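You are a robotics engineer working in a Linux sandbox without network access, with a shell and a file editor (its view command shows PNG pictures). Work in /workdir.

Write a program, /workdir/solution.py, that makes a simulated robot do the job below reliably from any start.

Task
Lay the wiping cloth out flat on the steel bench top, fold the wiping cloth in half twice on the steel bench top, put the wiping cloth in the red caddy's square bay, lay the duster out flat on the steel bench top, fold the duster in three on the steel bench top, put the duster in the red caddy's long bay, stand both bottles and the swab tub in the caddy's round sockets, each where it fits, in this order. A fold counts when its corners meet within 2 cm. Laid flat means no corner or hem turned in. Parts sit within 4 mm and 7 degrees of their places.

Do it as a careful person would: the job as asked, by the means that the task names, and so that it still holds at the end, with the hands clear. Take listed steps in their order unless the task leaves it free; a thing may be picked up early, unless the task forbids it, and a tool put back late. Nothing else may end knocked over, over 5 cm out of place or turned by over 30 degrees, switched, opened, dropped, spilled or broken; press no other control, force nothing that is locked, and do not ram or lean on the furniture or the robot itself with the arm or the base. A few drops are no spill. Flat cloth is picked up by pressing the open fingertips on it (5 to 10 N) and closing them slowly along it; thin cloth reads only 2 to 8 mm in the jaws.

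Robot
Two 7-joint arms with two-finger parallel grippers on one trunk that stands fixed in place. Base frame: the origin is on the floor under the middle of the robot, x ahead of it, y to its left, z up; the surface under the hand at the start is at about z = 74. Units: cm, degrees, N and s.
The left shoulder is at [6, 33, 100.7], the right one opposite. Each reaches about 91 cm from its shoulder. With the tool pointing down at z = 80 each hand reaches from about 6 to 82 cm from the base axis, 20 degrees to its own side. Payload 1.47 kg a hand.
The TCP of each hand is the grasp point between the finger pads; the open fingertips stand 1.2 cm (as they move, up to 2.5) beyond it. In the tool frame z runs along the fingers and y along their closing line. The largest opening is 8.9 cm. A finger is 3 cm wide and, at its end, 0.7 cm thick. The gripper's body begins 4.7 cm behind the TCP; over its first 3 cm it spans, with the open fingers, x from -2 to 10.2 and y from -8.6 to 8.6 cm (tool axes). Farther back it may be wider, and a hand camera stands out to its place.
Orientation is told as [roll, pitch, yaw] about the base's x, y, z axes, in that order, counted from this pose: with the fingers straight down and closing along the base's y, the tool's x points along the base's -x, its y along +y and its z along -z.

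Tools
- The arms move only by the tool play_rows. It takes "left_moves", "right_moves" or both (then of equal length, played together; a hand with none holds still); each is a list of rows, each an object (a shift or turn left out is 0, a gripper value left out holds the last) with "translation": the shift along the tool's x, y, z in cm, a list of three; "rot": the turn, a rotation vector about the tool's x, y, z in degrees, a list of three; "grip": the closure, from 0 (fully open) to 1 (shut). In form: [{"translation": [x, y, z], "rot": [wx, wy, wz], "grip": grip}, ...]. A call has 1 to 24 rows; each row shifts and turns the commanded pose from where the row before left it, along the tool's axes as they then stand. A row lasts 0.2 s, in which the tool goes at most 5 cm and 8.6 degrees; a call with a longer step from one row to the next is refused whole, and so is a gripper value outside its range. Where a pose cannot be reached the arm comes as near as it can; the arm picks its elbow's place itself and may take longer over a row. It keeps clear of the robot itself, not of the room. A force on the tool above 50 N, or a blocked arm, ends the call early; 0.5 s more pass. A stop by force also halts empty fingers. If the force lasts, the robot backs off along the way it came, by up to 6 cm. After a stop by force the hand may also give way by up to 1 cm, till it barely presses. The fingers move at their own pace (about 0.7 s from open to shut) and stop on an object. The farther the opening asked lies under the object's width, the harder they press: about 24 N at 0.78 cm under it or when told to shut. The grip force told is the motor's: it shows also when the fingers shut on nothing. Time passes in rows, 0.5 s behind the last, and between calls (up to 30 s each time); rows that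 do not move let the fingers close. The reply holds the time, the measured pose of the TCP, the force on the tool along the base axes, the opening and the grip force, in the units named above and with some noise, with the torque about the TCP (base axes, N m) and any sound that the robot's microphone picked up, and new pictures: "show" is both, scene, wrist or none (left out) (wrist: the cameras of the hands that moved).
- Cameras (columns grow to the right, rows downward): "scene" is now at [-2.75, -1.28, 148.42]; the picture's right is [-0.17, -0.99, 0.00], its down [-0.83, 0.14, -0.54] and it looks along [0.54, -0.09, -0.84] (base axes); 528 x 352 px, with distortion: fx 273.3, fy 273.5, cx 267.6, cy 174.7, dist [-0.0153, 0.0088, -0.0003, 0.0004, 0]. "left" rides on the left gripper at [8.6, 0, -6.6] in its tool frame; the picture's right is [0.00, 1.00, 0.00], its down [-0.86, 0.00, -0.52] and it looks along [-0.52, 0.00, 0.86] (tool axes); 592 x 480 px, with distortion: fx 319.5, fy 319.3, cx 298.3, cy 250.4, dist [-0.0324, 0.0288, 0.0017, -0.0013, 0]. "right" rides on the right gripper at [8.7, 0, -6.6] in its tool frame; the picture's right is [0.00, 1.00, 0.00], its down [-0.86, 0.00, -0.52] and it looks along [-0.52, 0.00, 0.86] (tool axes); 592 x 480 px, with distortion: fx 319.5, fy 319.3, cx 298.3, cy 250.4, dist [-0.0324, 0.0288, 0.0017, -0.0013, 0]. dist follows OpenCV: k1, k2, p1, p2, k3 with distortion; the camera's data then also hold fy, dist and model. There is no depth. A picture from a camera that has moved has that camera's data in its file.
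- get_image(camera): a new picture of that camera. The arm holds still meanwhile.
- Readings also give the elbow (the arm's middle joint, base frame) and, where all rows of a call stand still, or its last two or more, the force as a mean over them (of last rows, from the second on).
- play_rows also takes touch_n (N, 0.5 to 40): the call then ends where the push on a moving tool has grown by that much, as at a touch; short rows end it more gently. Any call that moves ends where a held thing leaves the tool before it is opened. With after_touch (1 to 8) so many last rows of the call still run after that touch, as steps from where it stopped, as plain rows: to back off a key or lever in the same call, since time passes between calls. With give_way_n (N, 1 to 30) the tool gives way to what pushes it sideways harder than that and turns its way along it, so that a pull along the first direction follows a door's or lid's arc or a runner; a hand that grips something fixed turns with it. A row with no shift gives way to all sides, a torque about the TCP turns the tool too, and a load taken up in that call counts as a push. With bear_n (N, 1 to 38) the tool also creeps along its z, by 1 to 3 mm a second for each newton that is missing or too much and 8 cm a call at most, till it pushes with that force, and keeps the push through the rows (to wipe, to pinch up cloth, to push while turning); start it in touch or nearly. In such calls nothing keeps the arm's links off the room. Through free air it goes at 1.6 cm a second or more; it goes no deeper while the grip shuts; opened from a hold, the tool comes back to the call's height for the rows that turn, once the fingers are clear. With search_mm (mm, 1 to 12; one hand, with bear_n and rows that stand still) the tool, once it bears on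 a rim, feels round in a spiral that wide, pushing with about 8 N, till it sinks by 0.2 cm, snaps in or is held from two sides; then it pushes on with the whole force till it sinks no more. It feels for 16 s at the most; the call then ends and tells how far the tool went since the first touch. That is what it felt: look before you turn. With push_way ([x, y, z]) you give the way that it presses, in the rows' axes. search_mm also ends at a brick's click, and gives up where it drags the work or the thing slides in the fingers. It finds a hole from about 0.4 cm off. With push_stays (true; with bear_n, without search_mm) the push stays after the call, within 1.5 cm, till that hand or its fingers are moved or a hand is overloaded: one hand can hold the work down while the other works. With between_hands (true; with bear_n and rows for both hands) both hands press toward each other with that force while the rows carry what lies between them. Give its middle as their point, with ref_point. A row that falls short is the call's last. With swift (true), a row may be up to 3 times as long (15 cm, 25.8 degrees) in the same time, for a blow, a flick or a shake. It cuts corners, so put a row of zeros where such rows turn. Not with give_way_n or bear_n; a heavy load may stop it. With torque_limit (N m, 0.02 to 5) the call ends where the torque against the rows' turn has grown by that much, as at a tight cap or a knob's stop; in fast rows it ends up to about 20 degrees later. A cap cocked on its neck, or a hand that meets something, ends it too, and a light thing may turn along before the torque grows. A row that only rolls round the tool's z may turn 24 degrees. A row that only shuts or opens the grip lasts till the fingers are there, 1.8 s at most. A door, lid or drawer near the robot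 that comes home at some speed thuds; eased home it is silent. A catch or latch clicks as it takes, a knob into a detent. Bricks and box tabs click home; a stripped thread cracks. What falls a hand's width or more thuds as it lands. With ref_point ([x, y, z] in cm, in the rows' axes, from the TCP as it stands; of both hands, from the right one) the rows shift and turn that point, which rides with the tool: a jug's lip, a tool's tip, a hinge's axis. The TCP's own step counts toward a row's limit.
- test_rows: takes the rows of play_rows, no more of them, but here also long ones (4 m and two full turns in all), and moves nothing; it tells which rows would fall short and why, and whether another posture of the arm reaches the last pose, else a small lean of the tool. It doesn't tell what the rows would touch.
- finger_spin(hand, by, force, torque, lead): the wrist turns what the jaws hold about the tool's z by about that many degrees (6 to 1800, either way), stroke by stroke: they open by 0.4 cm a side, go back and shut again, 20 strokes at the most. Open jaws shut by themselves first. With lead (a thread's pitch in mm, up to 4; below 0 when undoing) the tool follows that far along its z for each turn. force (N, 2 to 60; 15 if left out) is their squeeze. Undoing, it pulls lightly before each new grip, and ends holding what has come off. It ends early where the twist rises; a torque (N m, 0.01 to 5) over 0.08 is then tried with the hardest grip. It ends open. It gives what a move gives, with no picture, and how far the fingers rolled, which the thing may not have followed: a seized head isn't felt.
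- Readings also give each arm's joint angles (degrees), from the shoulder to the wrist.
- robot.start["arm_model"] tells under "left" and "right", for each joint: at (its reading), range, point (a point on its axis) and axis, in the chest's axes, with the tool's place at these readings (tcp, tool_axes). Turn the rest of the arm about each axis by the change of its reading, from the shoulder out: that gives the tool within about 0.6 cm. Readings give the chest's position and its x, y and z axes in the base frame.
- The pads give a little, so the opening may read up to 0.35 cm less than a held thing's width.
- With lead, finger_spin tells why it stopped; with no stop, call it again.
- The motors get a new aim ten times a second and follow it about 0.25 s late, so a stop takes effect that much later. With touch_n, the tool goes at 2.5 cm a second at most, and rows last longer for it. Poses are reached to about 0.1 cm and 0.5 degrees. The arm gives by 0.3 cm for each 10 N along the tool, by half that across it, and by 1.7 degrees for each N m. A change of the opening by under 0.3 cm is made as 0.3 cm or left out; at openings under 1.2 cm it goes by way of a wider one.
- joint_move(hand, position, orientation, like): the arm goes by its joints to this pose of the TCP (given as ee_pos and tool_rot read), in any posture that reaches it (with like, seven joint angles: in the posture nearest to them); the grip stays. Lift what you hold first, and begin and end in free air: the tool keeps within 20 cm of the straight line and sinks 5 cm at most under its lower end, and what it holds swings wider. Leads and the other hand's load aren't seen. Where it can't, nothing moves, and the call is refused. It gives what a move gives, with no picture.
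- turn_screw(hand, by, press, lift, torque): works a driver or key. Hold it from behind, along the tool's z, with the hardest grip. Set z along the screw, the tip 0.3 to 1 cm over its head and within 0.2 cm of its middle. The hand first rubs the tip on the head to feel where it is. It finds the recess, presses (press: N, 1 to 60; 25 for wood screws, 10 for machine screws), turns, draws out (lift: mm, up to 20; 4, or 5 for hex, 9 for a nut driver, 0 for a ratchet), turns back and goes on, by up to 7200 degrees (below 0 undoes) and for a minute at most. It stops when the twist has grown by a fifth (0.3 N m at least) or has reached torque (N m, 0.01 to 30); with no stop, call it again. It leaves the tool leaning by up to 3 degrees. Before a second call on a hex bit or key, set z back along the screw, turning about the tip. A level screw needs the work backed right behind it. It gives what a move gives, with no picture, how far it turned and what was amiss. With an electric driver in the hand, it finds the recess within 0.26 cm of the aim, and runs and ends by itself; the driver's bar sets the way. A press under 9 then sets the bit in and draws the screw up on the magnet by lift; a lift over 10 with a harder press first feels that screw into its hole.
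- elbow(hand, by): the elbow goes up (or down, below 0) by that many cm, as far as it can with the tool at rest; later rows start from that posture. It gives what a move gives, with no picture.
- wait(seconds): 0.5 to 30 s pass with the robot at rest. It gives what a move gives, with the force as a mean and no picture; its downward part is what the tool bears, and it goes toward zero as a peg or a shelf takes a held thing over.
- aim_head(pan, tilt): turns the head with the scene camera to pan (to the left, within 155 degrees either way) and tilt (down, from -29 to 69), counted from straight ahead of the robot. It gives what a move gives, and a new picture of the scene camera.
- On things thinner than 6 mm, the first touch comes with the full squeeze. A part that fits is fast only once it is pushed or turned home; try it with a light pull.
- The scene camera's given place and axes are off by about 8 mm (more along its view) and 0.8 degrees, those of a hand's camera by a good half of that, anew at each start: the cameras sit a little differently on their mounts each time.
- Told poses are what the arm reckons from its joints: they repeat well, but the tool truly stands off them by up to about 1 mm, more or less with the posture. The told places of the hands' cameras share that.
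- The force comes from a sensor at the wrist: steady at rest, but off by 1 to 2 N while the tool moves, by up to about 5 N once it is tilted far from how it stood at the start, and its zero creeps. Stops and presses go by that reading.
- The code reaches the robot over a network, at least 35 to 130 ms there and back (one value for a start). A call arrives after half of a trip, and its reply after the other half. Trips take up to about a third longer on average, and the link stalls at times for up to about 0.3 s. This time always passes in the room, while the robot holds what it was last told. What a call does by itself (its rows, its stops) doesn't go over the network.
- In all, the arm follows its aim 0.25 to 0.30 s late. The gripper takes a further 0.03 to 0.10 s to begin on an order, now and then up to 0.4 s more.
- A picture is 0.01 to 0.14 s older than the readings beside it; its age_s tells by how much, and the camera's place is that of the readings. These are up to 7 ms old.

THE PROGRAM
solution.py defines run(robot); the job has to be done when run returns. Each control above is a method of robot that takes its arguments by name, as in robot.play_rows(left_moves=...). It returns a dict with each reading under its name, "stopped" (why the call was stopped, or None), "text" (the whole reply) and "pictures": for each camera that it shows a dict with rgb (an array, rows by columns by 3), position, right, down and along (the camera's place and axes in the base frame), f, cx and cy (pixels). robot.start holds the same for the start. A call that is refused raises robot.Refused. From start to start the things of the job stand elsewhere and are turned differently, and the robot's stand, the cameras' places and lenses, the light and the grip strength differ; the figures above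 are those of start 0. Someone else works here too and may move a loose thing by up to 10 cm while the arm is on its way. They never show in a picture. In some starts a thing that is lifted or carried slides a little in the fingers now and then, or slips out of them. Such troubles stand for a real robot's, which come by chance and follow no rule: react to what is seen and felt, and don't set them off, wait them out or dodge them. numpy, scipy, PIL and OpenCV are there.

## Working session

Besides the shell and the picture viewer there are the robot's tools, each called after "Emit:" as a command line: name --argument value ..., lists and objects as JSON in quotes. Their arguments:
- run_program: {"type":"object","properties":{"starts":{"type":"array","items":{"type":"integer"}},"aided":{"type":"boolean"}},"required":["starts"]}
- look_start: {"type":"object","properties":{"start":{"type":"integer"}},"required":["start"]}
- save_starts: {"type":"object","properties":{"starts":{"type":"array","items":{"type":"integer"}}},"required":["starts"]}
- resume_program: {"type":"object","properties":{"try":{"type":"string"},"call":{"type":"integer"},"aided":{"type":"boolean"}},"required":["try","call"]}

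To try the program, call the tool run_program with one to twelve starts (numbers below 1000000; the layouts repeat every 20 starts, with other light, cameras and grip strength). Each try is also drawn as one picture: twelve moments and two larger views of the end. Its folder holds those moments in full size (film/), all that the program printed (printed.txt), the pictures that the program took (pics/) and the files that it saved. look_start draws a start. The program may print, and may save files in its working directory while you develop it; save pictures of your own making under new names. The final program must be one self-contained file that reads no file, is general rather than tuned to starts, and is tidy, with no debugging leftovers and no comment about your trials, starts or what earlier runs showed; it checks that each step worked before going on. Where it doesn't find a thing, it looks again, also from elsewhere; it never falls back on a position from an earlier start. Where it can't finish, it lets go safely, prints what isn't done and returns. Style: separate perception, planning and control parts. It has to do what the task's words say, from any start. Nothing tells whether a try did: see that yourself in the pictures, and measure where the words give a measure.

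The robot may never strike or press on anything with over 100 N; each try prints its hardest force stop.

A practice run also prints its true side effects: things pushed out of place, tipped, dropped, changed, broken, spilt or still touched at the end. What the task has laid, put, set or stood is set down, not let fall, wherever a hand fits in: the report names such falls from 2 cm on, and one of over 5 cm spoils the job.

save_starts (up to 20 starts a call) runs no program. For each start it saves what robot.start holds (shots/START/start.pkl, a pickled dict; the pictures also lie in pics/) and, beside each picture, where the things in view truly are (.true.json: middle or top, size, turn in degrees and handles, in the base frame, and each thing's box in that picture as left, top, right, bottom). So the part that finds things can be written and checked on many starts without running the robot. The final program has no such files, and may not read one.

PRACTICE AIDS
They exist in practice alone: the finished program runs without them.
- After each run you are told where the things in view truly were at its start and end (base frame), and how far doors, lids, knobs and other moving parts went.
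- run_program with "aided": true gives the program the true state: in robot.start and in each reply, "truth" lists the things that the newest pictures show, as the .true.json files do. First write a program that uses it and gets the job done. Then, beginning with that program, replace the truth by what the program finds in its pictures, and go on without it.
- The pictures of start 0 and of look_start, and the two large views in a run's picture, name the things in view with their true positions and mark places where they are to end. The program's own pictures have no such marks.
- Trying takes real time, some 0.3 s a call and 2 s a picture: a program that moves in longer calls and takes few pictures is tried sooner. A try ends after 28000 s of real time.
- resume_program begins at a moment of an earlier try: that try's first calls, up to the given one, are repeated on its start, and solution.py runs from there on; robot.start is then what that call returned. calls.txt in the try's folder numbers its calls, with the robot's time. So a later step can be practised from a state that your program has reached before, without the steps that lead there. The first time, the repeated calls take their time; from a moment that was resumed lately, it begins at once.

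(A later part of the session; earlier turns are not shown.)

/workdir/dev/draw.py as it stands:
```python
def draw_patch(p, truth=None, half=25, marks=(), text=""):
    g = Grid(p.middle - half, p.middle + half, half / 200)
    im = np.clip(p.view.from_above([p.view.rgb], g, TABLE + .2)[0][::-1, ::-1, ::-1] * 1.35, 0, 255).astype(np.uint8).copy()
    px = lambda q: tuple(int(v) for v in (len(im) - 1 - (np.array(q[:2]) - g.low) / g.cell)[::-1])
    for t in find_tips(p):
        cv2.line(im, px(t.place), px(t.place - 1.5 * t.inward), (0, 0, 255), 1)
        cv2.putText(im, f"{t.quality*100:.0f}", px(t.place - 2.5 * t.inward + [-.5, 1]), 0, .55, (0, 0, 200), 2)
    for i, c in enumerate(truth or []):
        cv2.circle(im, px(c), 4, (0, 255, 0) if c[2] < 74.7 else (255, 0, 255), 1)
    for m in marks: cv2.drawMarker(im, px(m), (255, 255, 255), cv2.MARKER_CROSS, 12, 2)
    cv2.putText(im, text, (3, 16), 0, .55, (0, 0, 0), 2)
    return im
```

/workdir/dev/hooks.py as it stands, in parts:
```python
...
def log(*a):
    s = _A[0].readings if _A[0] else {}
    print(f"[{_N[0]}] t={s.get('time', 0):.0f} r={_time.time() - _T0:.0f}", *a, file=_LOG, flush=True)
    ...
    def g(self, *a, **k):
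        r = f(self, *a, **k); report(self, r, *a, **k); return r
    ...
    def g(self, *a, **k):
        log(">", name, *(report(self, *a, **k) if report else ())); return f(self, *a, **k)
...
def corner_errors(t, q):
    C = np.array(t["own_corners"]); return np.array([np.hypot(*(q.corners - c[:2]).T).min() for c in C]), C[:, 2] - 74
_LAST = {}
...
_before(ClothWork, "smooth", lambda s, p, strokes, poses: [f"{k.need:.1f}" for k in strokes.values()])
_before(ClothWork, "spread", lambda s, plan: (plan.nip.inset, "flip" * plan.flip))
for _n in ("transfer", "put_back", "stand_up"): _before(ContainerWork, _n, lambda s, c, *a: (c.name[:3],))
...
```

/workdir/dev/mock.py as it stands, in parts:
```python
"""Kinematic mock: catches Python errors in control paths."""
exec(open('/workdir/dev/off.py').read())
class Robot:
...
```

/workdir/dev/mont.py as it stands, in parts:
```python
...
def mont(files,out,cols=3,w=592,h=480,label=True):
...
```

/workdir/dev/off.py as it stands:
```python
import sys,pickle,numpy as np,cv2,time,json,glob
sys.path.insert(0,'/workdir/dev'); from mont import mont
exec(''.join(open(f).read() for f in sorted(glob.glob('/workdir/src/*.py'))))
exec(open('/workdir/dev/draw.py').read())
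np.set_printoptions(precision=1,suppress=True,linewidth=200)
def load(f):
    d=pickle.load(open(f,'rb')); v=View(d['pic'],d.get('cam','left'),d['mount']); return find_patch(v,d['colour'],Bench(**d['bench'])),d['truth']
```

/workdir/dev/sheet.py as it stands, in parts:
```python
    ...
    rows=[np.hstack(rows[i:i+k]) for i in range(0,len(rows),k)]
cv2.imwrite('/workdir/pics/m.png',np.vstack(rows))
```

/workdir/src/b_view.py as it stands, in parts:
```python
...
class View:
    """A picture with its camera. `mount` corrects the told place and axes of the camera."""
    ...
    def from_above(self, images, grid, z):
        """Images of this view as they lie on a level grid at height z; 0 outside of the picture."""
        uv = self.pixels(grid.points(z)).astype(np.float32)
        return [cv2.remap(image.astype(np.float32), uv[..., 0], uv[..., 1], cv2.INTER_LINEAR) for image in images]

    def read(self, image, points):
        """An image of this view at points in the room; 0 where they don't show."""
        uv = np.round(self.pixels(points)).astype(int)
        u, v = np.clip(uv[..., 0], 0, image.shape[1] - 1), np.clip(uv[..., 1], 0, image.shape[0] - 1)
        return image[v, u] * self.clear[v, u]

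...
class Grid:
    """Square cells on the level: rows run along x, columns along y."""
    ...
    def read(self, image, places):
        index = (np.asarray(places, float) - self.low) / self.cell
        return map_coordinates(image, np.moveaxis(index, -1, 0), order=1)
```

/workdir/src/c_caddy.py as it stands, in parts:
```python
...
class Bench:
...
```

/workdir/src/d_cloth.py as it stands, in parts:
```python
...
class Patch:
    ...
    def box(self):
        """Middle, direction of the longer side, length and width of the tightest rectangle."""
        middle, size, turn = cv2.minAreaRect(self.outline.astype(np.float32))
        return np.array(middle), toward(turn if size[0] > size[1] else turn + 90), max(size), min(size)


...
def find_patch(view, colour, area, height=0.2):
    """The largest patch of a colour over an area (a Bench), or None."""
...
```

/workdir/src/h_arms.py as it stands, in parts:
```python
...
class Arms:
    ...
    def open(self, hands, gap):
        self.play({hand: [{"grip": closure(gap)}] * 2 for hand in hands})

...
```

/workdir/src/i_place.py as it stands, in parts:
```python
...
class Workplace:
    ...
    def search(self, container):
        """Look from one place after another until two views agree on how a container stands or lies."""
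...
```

```bash
cd /workdir && sed -i 's/"flip" \* plan.flip/"flip" * bool(plan.flip)/' dev/hooks.py && cat > dev/brief.py <<'E'
import sys,re,glob
run=sys.argv[1]; only=sys.argv[2].split(',') if len(sys.argv)>2 else None
for d in sorted(glob.glob(f'/workdir/runs/{run}_start*'),key=lambda d:int(d.split('start')[-1])):
    s=d.split('start')[-1]
    if only and s not in only: continue
    out=[]
    for l in open(d+'/log.txt'):
        m=re.match(r'\[(\d+)\] t=(\d+) r=(\d+) (.*)',l)
        if not m: continue
        n,t,r,x=m.groups(); x=re.sub(r'\s+',' ',x).replace('[ ','[').strip()
        if x.startswith('SEE'):
            a=re.search(r'area (\S+)',x).group(1); sd=re.search(r'sides \[(.*?)\] dents \[(.*?)\]',x)
            out.append(f"{x[4]}{n}:{a[1:]}"+(f"(s{min(map(float,sd.group(1).split())):.0f} d{max(map(float,sd.group(2).split())):.1f})" if sd and float(a)>.75 else ''))
        elif x.startswith('> smooth'): out.append('iron')
        elif x.startswith('> spread'): out.append('FLIP' if 'flip' in x else 'SPR')
        elif x.startswith('pinched'): out.append('<'+','.join(v.strip()[1:] if v.strip().startswith('0.') else v.strip() for v in re.search(r'\[(.*)\]',x).group(1).split(','))+'>')
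        elif x.startswith(('taut','joint_move')): pass
        elif x.startswith('FLAT'): out.append('\n   '+re.sub(r'array|[()]','',x)+f' t={t}')
        elif x.startswith('JUDGE'): out.append('\n   '+re.sub(r' z \[.*','',x))
        elif x.startswith('felt'): out.append('felt'+x.split()[1])
        elif x.startswith('> '): out.append(x[2:])
        elif x.startswith('END'): out.append(f'END t={t} r={r}')
        elif x.startswith('follow:'): pass
        else: out.append('{'+x[:110]+'}')
    print('==',s,' '.join(out))
E
python3 dev/brief.py 030
```

```text
== 40 y26:.23 slide_to y36:.37 b39:.32 SPR <.24,.2> b59:.97(s29 d1.0) iron b71:.97(s29 d0.4) 
   FLAT blue 0.99, [0.3, 0.2, 0.7, 0.3], [0.1, 0.1, 0.1, 0.1] t=125 <.24,.24> b88:.52 
   JUDGE 0.50 pairs [1. 0.9 29.7 29.2 30. 29. ] <.48,.35> {! stopped in row 3 (left hand): the held thing left the tool; the commanded pose is now the measured one} b104:.48 <.59,.35> {! stopped in row 3 (left hand): the held thing left the tool; the commanded pose is now the measured one} b120:.43 <.48,.4> b138:.27 
   JUDGE 1.56 pairs [1.2 0.4 1.1 0.4 1.1 0.7] lay_in_bay <1.08> b157:.26 
   JUDGE 10.00 pairs [6.6 5.2 2.7 8.9 3.3 8. ] {RAISE Setback the corners of the wiping cloth don't meet} b159:.25 fetch felt1.05 <.29> put_down b177:.22 SPR <.24,.24> b198:.28 SPR <.15,.2> b217:.98(s29 d0.5) 
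   FLAT blue 0.99, [0.4, 0.9, 0.3, 0.5], [1. , 1.5, 0.1, 0.1] t=440 <.24,.24> b234:.52 
   JUDGE 0.63 pairs [1.1 0.6 29.1 29.3 29.5 29. ] <.44,.33> {! stopped in row 4 (right hand): the held thing left the tool; the commanded pose is now the measured one} b250:.46 <.44,.59> b269:.27 
   JUDGE 0.94 pairs [1.6 0.4 1.6 0.9 1.3 0.7] lay_in_bay <.99> b289:.19 
   JUDGE 10.00 pairs [7.9 12.5 1.7 6.1 13.6 6.8] {RAISE Setback the corners of the wiping cloth don't meet} b291:.18 fetch felt0.85 <.53> put_down b310:.21 SPR <.24,.33> b334:.32 SPR <.2,.29> {! stopped in row 20 (left hand): the held thing left the tool; the commanded pose is now the measured one} put_down {RAISE Setback the wiping cloth had to be put down: the cloth slipped} b354:.62 SPR <.29,.24> b373:.73 SPR <.24,.15> b394:.96(s29 d1.2) iron b406:.97(s29 d1.1) iron b416:.98(s29 d0.4) 
   FLAT blue 0.99, [0.4, 0.3, 0.5, 0.4], [0.5, 0.1, 0.4, 0.7] t=868 <.24,.24> b433:.51 
   JUDGE 0.39 pairs [29.4 29.4 1.1 0.5 29.5 29.3] <.44,.35> {! stopped in row 3 (left hand): the held thing left the tool; the commanded pose is now the measured one} b449:.49 <.68,.44> b468:.27 
   JUDGE 1.43 pairs [0.1 2.2 1.2 2.1 2. 1.3] lay_in_bay <.77> b487:.23 
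   JUDGE 0.94 pairs [3. 4.8 1. 2. 4.5 3.7] {IN BAY [-1.5 -1.5]} y489:.36 slide_to y499:.42 FLIP <.29,.2> y522:.86 FLIP <.2,.29> y544:.87(s24 d1.6) iron y557:.87(s24 d1.6) iron y568:.86(s24 d0.5) {Traceback (most recent call last):} END t=1192 r=2892
== 41 y26:.20 slide_to y36:.21 b39:.35 SPR <.25,.25> b59:.97(s29 d2.0) iron b71:.96(s28 d1.8) iron b83:.95(s28 d1.7) {Traceback (most recent call last):} END t=168 r=359
== 42 y27:.22 slide_to y37:.27 b40:.36 slide_to b50:.46 SPR <.29,.68> b71:.95(s28 d1.6) iron b84:.96(s29 d2.1) iron b92:.96(s29 d0.6) 
   FLAT blue 0.97, [0.2, 0.2, 2. , 0.7], [0.1, 0.1, 0.1, 0.1] t=163 <.25,.25> b111:.52 
   JUDGE 0.62 pairs [0.7 0.4 29.5 29.3 29.8 29.1] <.47,.36> b130:.26 
   JUDGE 0.79 pairs [0.7 0.2 1.5 1. 1.4 1.1] lay_in_bay <.32> b149:.25 
   JUDGE 1.20 pairs [1.3 1.4 1.1 0.9 2.1 0.9] {IN BAY [-0.6 -1.5]} y151:.27 slide_to y161:.31 SPR <.25,.14> y180:.76 FLIP <.22,.22> y202:.75 FLIP <.29,.25> y225:.82 FLIP <.22,.22> y247:.82(s22 d0.3) iron {! stopped in row 3 (left hand): the held thing left the tool; the commanded pose is now the measured one} y255:.87(s21 d1.2) iron y263:.88(s21 d1.1) {Traceback (most recent call last):} END t=535 r=1275
== 43 {searched deg Sighting(foot=array([70.6, -11.7]), way=None) {'name': 'degreaser bottle', 'centre': [70.7, -11.7} transfer deg felt1.09 y44:.20 slide_to y54:.21 b57:.34 SPR <.24,.2> b77:.97(s29 d1.6) iron b89:.98(s29 d1.0) iron b101:.97(s29 d1.0) iron b111:.97(s28 d0.9) 
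   FLAT blue 0.98, [0.6, 0.3, 0.4, 1.9], [0.2, 0.1, 0.1, 0.1] t=211 <.24,.24> b128:.52 
   JUDGE 0.62 pairs [0.6 1.4 28.6 29.7 29.9 28.3] <.27,.37> {! stopped in row 3 (left hand): the held thing left the tool; the commanded pose is now the measured one} b144:.49 <.44,.37> b163:.28 
   JUDGE 3.02 pairs [3.4 1.6 4.1 0.8 3.7 1.4] {RAISE Setback the corners of the wiping cloth don't meet} b165:.28 SPR <.27,.24> b187:.70 SPR <.24,.2> b207:.97(s28 d0.8) iron b219:.97(s29 d0.6) 
   FLAT blue 0.99, [0.5, 0.2, 1.2, 1.5], [0.1, 0.1, 0.6, 1.4] t=434 <.24,.24> b237:.50 
   JUDGE 0.57 pairs [28.8 25.6 9.8 0.5 29.1 25.5] <.24,.37> {! stopped in row 3 (left hand): the held thing left the tool; the commanded pose is now the measured one} b253:.47 <.41,.44> b272:.28 
   JUDGE 3.16 pairs [3.3 3.2 5.6 1.6 3.8 2.3] {RAISE Setback the corners of the wiping cloth don't meet} b274:.27 SPR <.37,.24> b297:.28 slide_to b307:.27 SPR {! stopped in row 3 (left hand): the held thing left the tool; the commanded pose is now the measured one} <.0,.24> b322:.28 shake_loose <.31> put_down b340:.34 SPR <.41,.31> b362:.38 SPR <1.05,.24> b382:.95(s29 d1.6) iron b392:.97(s29 d1.0) iron b404:.97(s29 d0.6) 
   FLAT blue 0.98, [0.2, 0.8, 0.6, 0.2], [0.6, 0.6, 0.1, 0.1] t=809 <.24,.24> b421:.51 
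   JUDGE 0.52 pairs [3.7 0.9 29.4 27.4 29.7 27.1] <.48,.31> {! stopped in row 4 (right hand): the held thing left the tool; the commanded pose is now the measured one} b437:.47 <1.12,.48> b455:.26 
   JUDGE 2.37 pairs [3.6 2.8 0.5 1.2 3.2 3.1] {RAISE Setback the corners of the wiping cloth don't meet} b457:.26 SPR <.24,.2> b478:.34 SPR <.27,.17> b500:.48 SPR <.24,.24> b519:.46 SPR <.31,.2> b541:.52 SPR <.24,.2> b561:.96(s29 d1.9) iron b573:.97(s29 d1.4) iron b583:.97(s29 d1.3) {Traceback (most recent call last):} END t=1202 r=2741
== 44 y26:.19 slide_to y36:.21 b39:.33 SPR <.23,.23> b59:.94(s28 d1.4) iron b71:.96(s29 d0.5) 
   FLAT blue 0.97, [0.5, 0.6, 1.6, 0.3], [0.1, 0.1, 0.1, 0.1] t=128 <.23,.23> b89:.51 
   JUDGE 0.54 pairs [1.2 0.8 29.4 29.3 30.2 28.5] <.23,.32> {! stopped in row 3 (left hand): the held thing left the tool; the commanded pose is now the measured one} b105:.49 <.44,.37> b124:.26 
   JUDGE 0.72 pairs [1.1 0.4 1.2 1.5 1.2 1.2] lay_in_bay <.53> b144:.26 
   JUDGE 1.01 pairs [2.5 1.8 5. 3.4 5.4 2.9] {IN BAY [-0.7 -0.7]} y146:.21 slide_to y156:.28 SPR <.28,.28> y177:.45 FLIP <.23,.16> y201:.89(s24 d1.7) iron {! stopped in row 3 (right hand): the held thing left the tool; the commanded pose is now the measured one} y214:.95(s26 d0.6) iron y225:.94(s26 d0.6) 
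   FLAT yellow 0.97, [0.3, 0.5, 0.2, 0.3], [0.2, 1.5, 0.6, 0.7] t=452 <.23,.23> y241:.36 
   JUDGE 2.02 len 25.8 26.0 across [11. 7.7] along [0.6 0.9] lay_in_bay <.92> y260:.31 
   JUDGE 3.49 len 22.8 22.6 across [9.8 7.1] along [0.3 0.2] {RAISE Setback the corners of the duster don't meet} y262:.31 fetch felt1.34 <.21> put_down y280:.39 SPR <.21,.28> y300:.94(s26 d1.6) iron y313:.95(s26 d1.2) iron {! stopped in row 3 (right hand): the held thing left the tool; the commanded pose is now the measured one} y321:.95(s26 d1.1) iron y334:.95(s25 d1.0) iron y345:.96(s26 d0.9) 
   FLAT yellow 0.98, [0.2, 1.6, 0. , 0.3], [0.1, 0.1, 0.3, 0.7] t=722 <.23,.81> y360:.92(s24 d1.3) <.23,.81> y376:.92(s24 d1.4) <.28,.85> {! stopped in row 3 (left hand): the held thing left the tool; the commanded pose is now the measured one} y391:.89(s24 d0.8) {RAISE Setback the duster can't be taken along its fold line} y393:.89(s24 d0.8) iron y404:.89(s24 d0.8) iron y417:.92(s24 d1.1) {Traceback (most recent call last):} END t=871 r=1911
== 45 transfer deg felt1.21 y40:.20 slide_to y50:.25 b53:.34 SPR <.2,.31> b75:.42 SPR <.36,.2> b96:.45 SPR <.31,.39> b118:.48 SPR <.17,.31> b140:.48 shake_loose <.25> put_down b157:.51 SPR <.25,.2> b176:.91(s27 d2.1) iron {! stopped in row 3 (right hand): the held thing left the tool; the commanded pose is now the measured one} b189:.97(s29 d2.0) iron b197:.96(s28 d1.7) {Traceback (most recent call last):} END t=406 r=1067
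== 46 transfer swa felt1.25 y42:.20 slide_to y52:.27 b55:.34 SPR <.24,.24> b75:.96(s29 d2.0) iron b87:.98(s29 d0.8) 
   FLAT blue 0.98, [0.2, 0.2, 2.5, 0.3], [0.3, 0.1, 0.1, 0.1] t=157 <.24,.24> b104:.52 
   JUDGE 0.88 pairs [1.1 2.2 29.6 29.1 30. 28.6] <.92,.36> b123:.28 
   JUDGE 2.52 pairs [2.6 2. 0.7 1.6 2.5 2.5] {RAISE Setback the corners of the wiping cloth don't meet} b125:.28 SPR <.32,.32> b143:.30 SPR <.24,.28> b165:.33 SPR <.2,.28> b186:.59 SPR <.32,1.04> b208:.90(s28 d4.5) iron b220:.91(s28 d4.0) iron b233:.92(s28 d3.7) iron b246:.93(s28 d3.6) {Traceback (most recent call last):} END t=500 r=1243
== 47 y26:.22 slide_to y36:.28 b39:.36 SPR <.25,.25> b59:.96(s29 d2.1) iron b71:.98(s29 d1.6) iron b83:.97(s29 d1.5) {Traceback (most recent call last):} END t=162 r=320
== 48 y26:.20 slide_to y36:.26 b39:.31 SPR <.26,.19> b59:.93(s28 d2.3) iron b72:.95(s28 d2.1) iron b84:.94(s28 d2.0) {Traceback (most recent call last):} END t=166 r=361
== 49 transfer deg felt1.12 y40:.25 slide_to y50:.42 b53:.36 SPR <.25,.21> b74:.96(s28 d1.4) iron b86:.97(s29 d1.0) iron b94:.98(s29 d0.9) 
   FLAT blue 0.98, [0.1, 0.1, 2. , 1.3], [0.2, 0.1, 0.1, 0.1] t=174 <.25,.25> b112:.52 
   JUDGE 0.96 pairs [0.9 2.7 28.8 29.5 30.2 28.1] <.44,.36> b132:.27 
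   JUDGE 1.13 pairs [1.2 1.3 0.7 0.8 1.3 1.3] lay_in_bay <.4> b152:.27 
   JUDGE 3.15 pairs [2.3 1.8 1.9 1.1 3.2 1.4] {RAISE Setback the corners of the wiping cloth don't meet} b154:.27 fetch felt0.39 <.21> put_down {! right hand out of reach, approached as far as the arm can: row 18 (row 18: the arm would meet the other arm;} b171:.16 slide_to {MOVED} b178:.17 slide_to b187:.19 shake_loose <1.04> put_down b205:.41 SPR <.32,.21> b225:.55 SPR <.21,.25> b246:.93(s26 d1.5) iron b259:.94(s26 d1.1) iron b270:.94(s26 d1.1) {Traceback (most recent call last):} END t=557 r=1335
== 50 transfer deg felt1.10 y39:.19 slide_to y49:.20 b52:.31 SPR <.28,.2> b72:.96(s29 d2.1) iron b84:.97(s29 d2.0) iron b96:.97(s29 d1.9) {Traceback (most recent call last):} END t=194 r=415
== 51 transfer deg felt1.11 y39:.23 slide_to y49:.32 b52:.35 SPR <.24,.24> b72:.96(s29 d1.5) iron b84:.98(s29 d0.9) iron b96:.98(s29 d0.9) iron b104:.99(s29 d0.9) 
   FLAT blue 0.99, [0.3, 0.4, 0.6, 2. ], [0.5, 0.1, 0.1, 0.1] t=208 <.24,.24> b121:.52 
   JUDGE 0.84 pairs [1. 0.8 29.5 29.8 30.2 29.1] <.24,.36> b138:.50 <.36,.44> b156:.28 
   JUDGE 2.48 pairs [2.4 4.4 1.8 1.1 2.9 3.9] {RAISE Setback the corners of the wiping cloth don't meet} b158:.28 SPR <.2,.27> b176:.32 SPR <.24,.36> b194:.33 SPR <.15,.2> b214:.35 SPR <.2,.2> b232:.70 SPR <.24,.27> b253:.98(s29 d1.3) iron b265:.99(s29 d0.8) 
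   FLAT blue 0.99, [0.4, 1.2, 0.3, 1.3], [0.3, 1. , 0.1, 1.3] t=567 <.24,.24> b282:.51 
   JUDGE 0.66 pairs [29.2 28.5 1.6 0.9 29.1 28.6] <.56,.27> {! stopped in row 4 (right hand): the held thing left the tool; the commanded pose is now the measured one} b298:.49 <.65,.32> b313:.47 <.48,.32> {! stopped in row 4 (left hand): the held thing left the tool; the commanded pose is now the measured one} b328:.40 <.44,.32> b344:.37 {RAISE Setback the wiping cloth can't be taken along its fold line} b346:.37 SPR <.27,.24> b367:.42 SPR <.24,.24> b389:.50 SPR <.32,.15> b408:.59 SPR <.2,.2> b428:.96(s28 d2.3) iron b440:.97(s28 d2.1) iron b448:.98(s29 d2.3) {Traceback (most recent call last):} END t=1059 r=2685
```

```bash
cd /workdir && cat > dev/pick.py <<'E'
import sys; exec(open('/workdir/dev/off.py').read())
# pick.py run cols size half s:n ...
run,cols,size,half=sys.argv[1],int(sys.argv[2]),int(sys.argv[3]),float(sys.argv[4]); ims=[]
for a in sys.argv[5:]:
  s,ns=a.split(':')
  for n in ns.split(','):
    d=pickle.load(open(f'/workdir/runs/{run}_start{s}/dbg/{int(n):04d}.pkl','rb')); v=View(d['pic'],d.get('cam','left'),d['mount']); t=d['truth']
    p=find_patch(v,d['colour'],Bench(**d['bench'])); m=p.box()[0]; g=Grid(m-half,m+half,2*half/size)
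    im=v.from_above([v.rgb],g,74.5)[0][::-1,::-1,::-1][:size,:size]; ch=0 if d['colour']=='blue' else 2
    med=np.median(v.from_above([v.rgb],p.grid,74.5)[0][...,2-ch][p.inside>1]); im=np.clip((im[...,ch:ch+1]/med-1)*300+im/med*170,0,255).astype(np.uint8).copy()
    for i,c in enumerate(t.get('own_corners',[])):
        px=tuple(int(x) for x in (size-1-(np.array(c[:2])-g.low)/g.cell)[::-1]); cv2.circle(im,px,3,(0,0,255),1); cv2.putText(im,str(i),(px[0]+3,px[1]-3),0,.35,(0,0,255),1)
    cv2.putText(im,f'{s}:{n}',(2,14),0,.5,(0,255,0),1); ims.append(im)
mont(ims,'/workdir/pics/m.png',cols,size,size)
E
python3 dev/pick.py 030 6 310 17 40:88,104,138,157,269,289 42:111,130,149 44:89,124,144 49:112,132,152 46:87,104,123 40:468,487 44:225,241,260,360
```

```text
(no output)
```

View /workdir/pics/m.png

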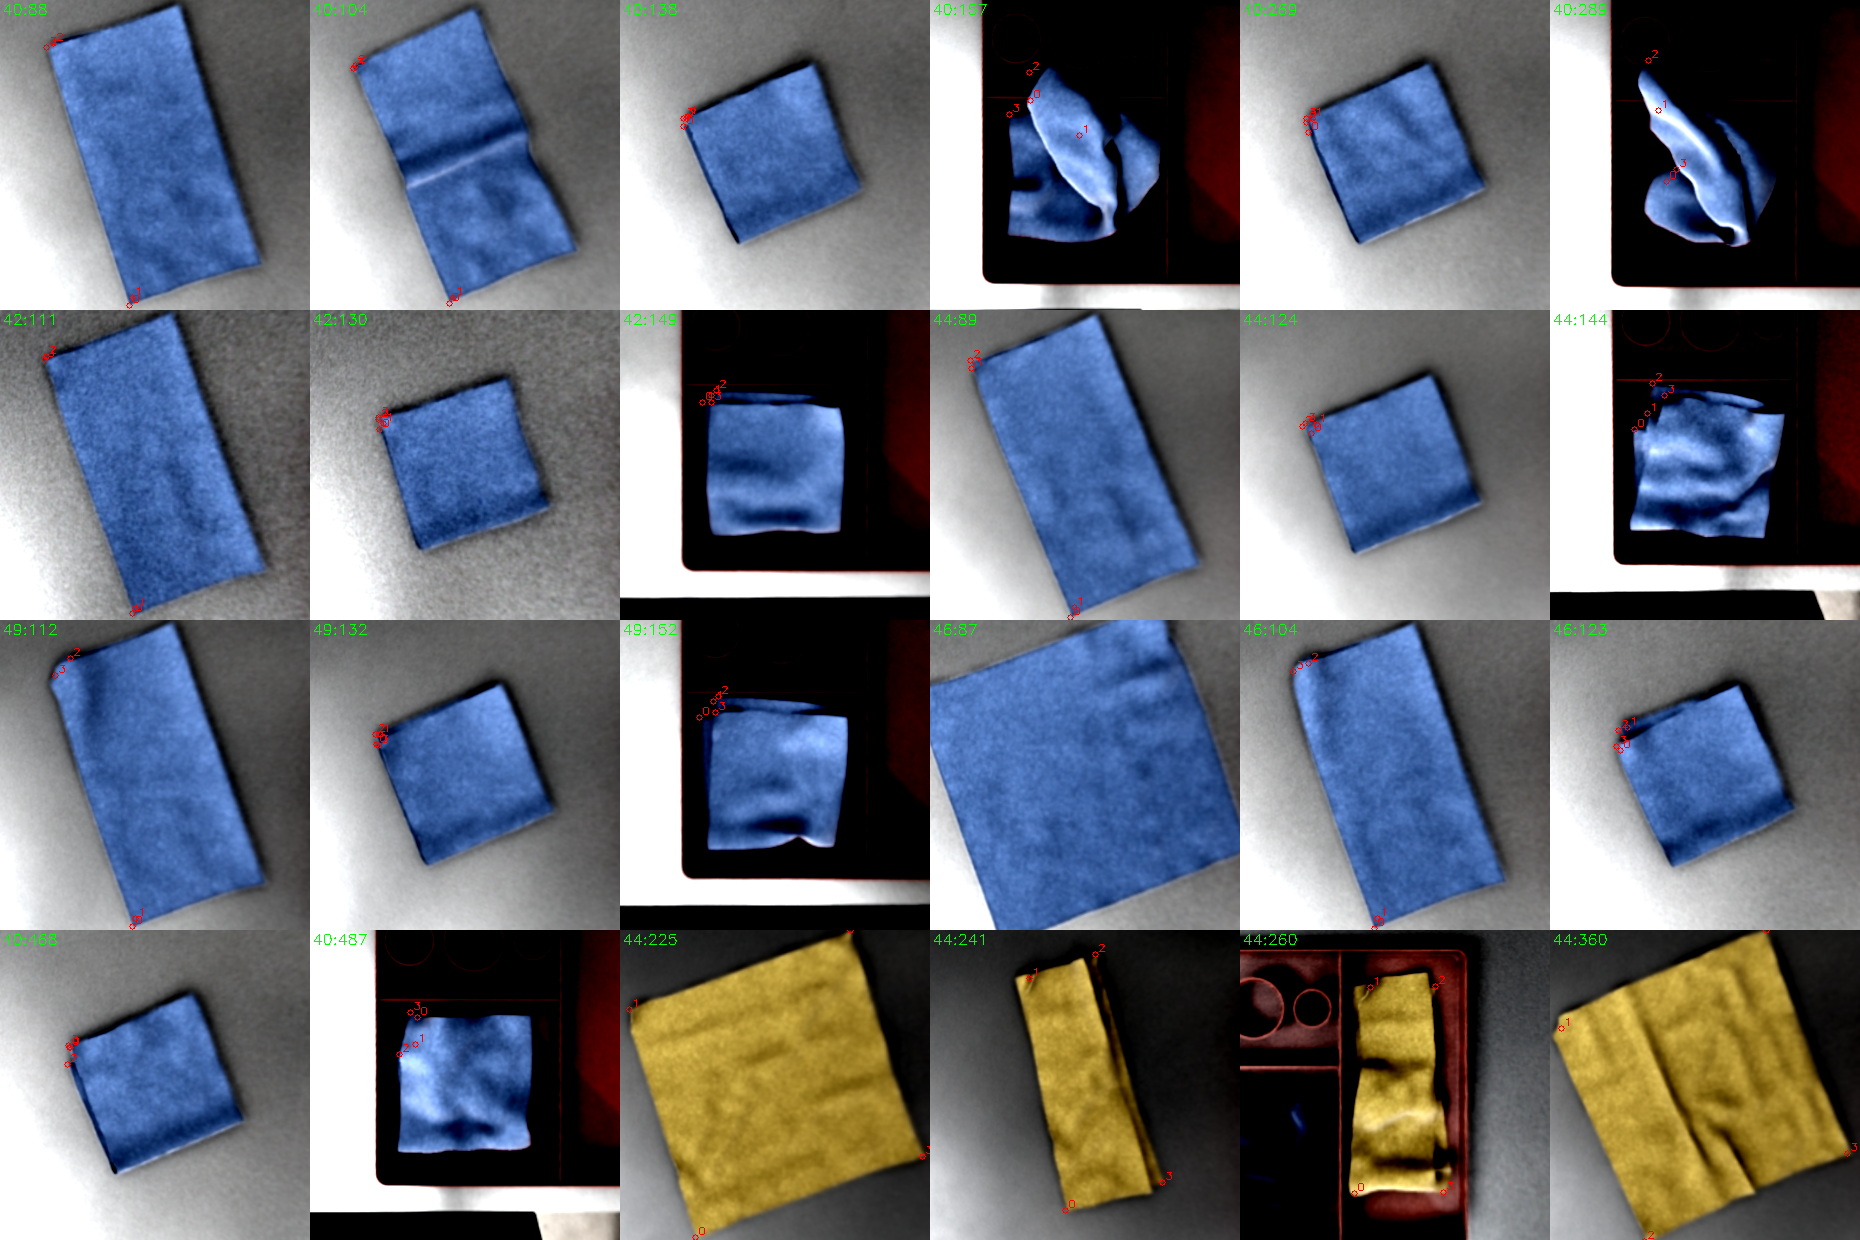

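```bash
cd /workdir && python3 dev/pick.py 030 6 310 21 40:499,522,544,557,568 42:161,180,202,225,247,255,263 44:177,201,214,300,313,345 41:59,83 47:59,83 46:208,246
```

```text
(no output)
```

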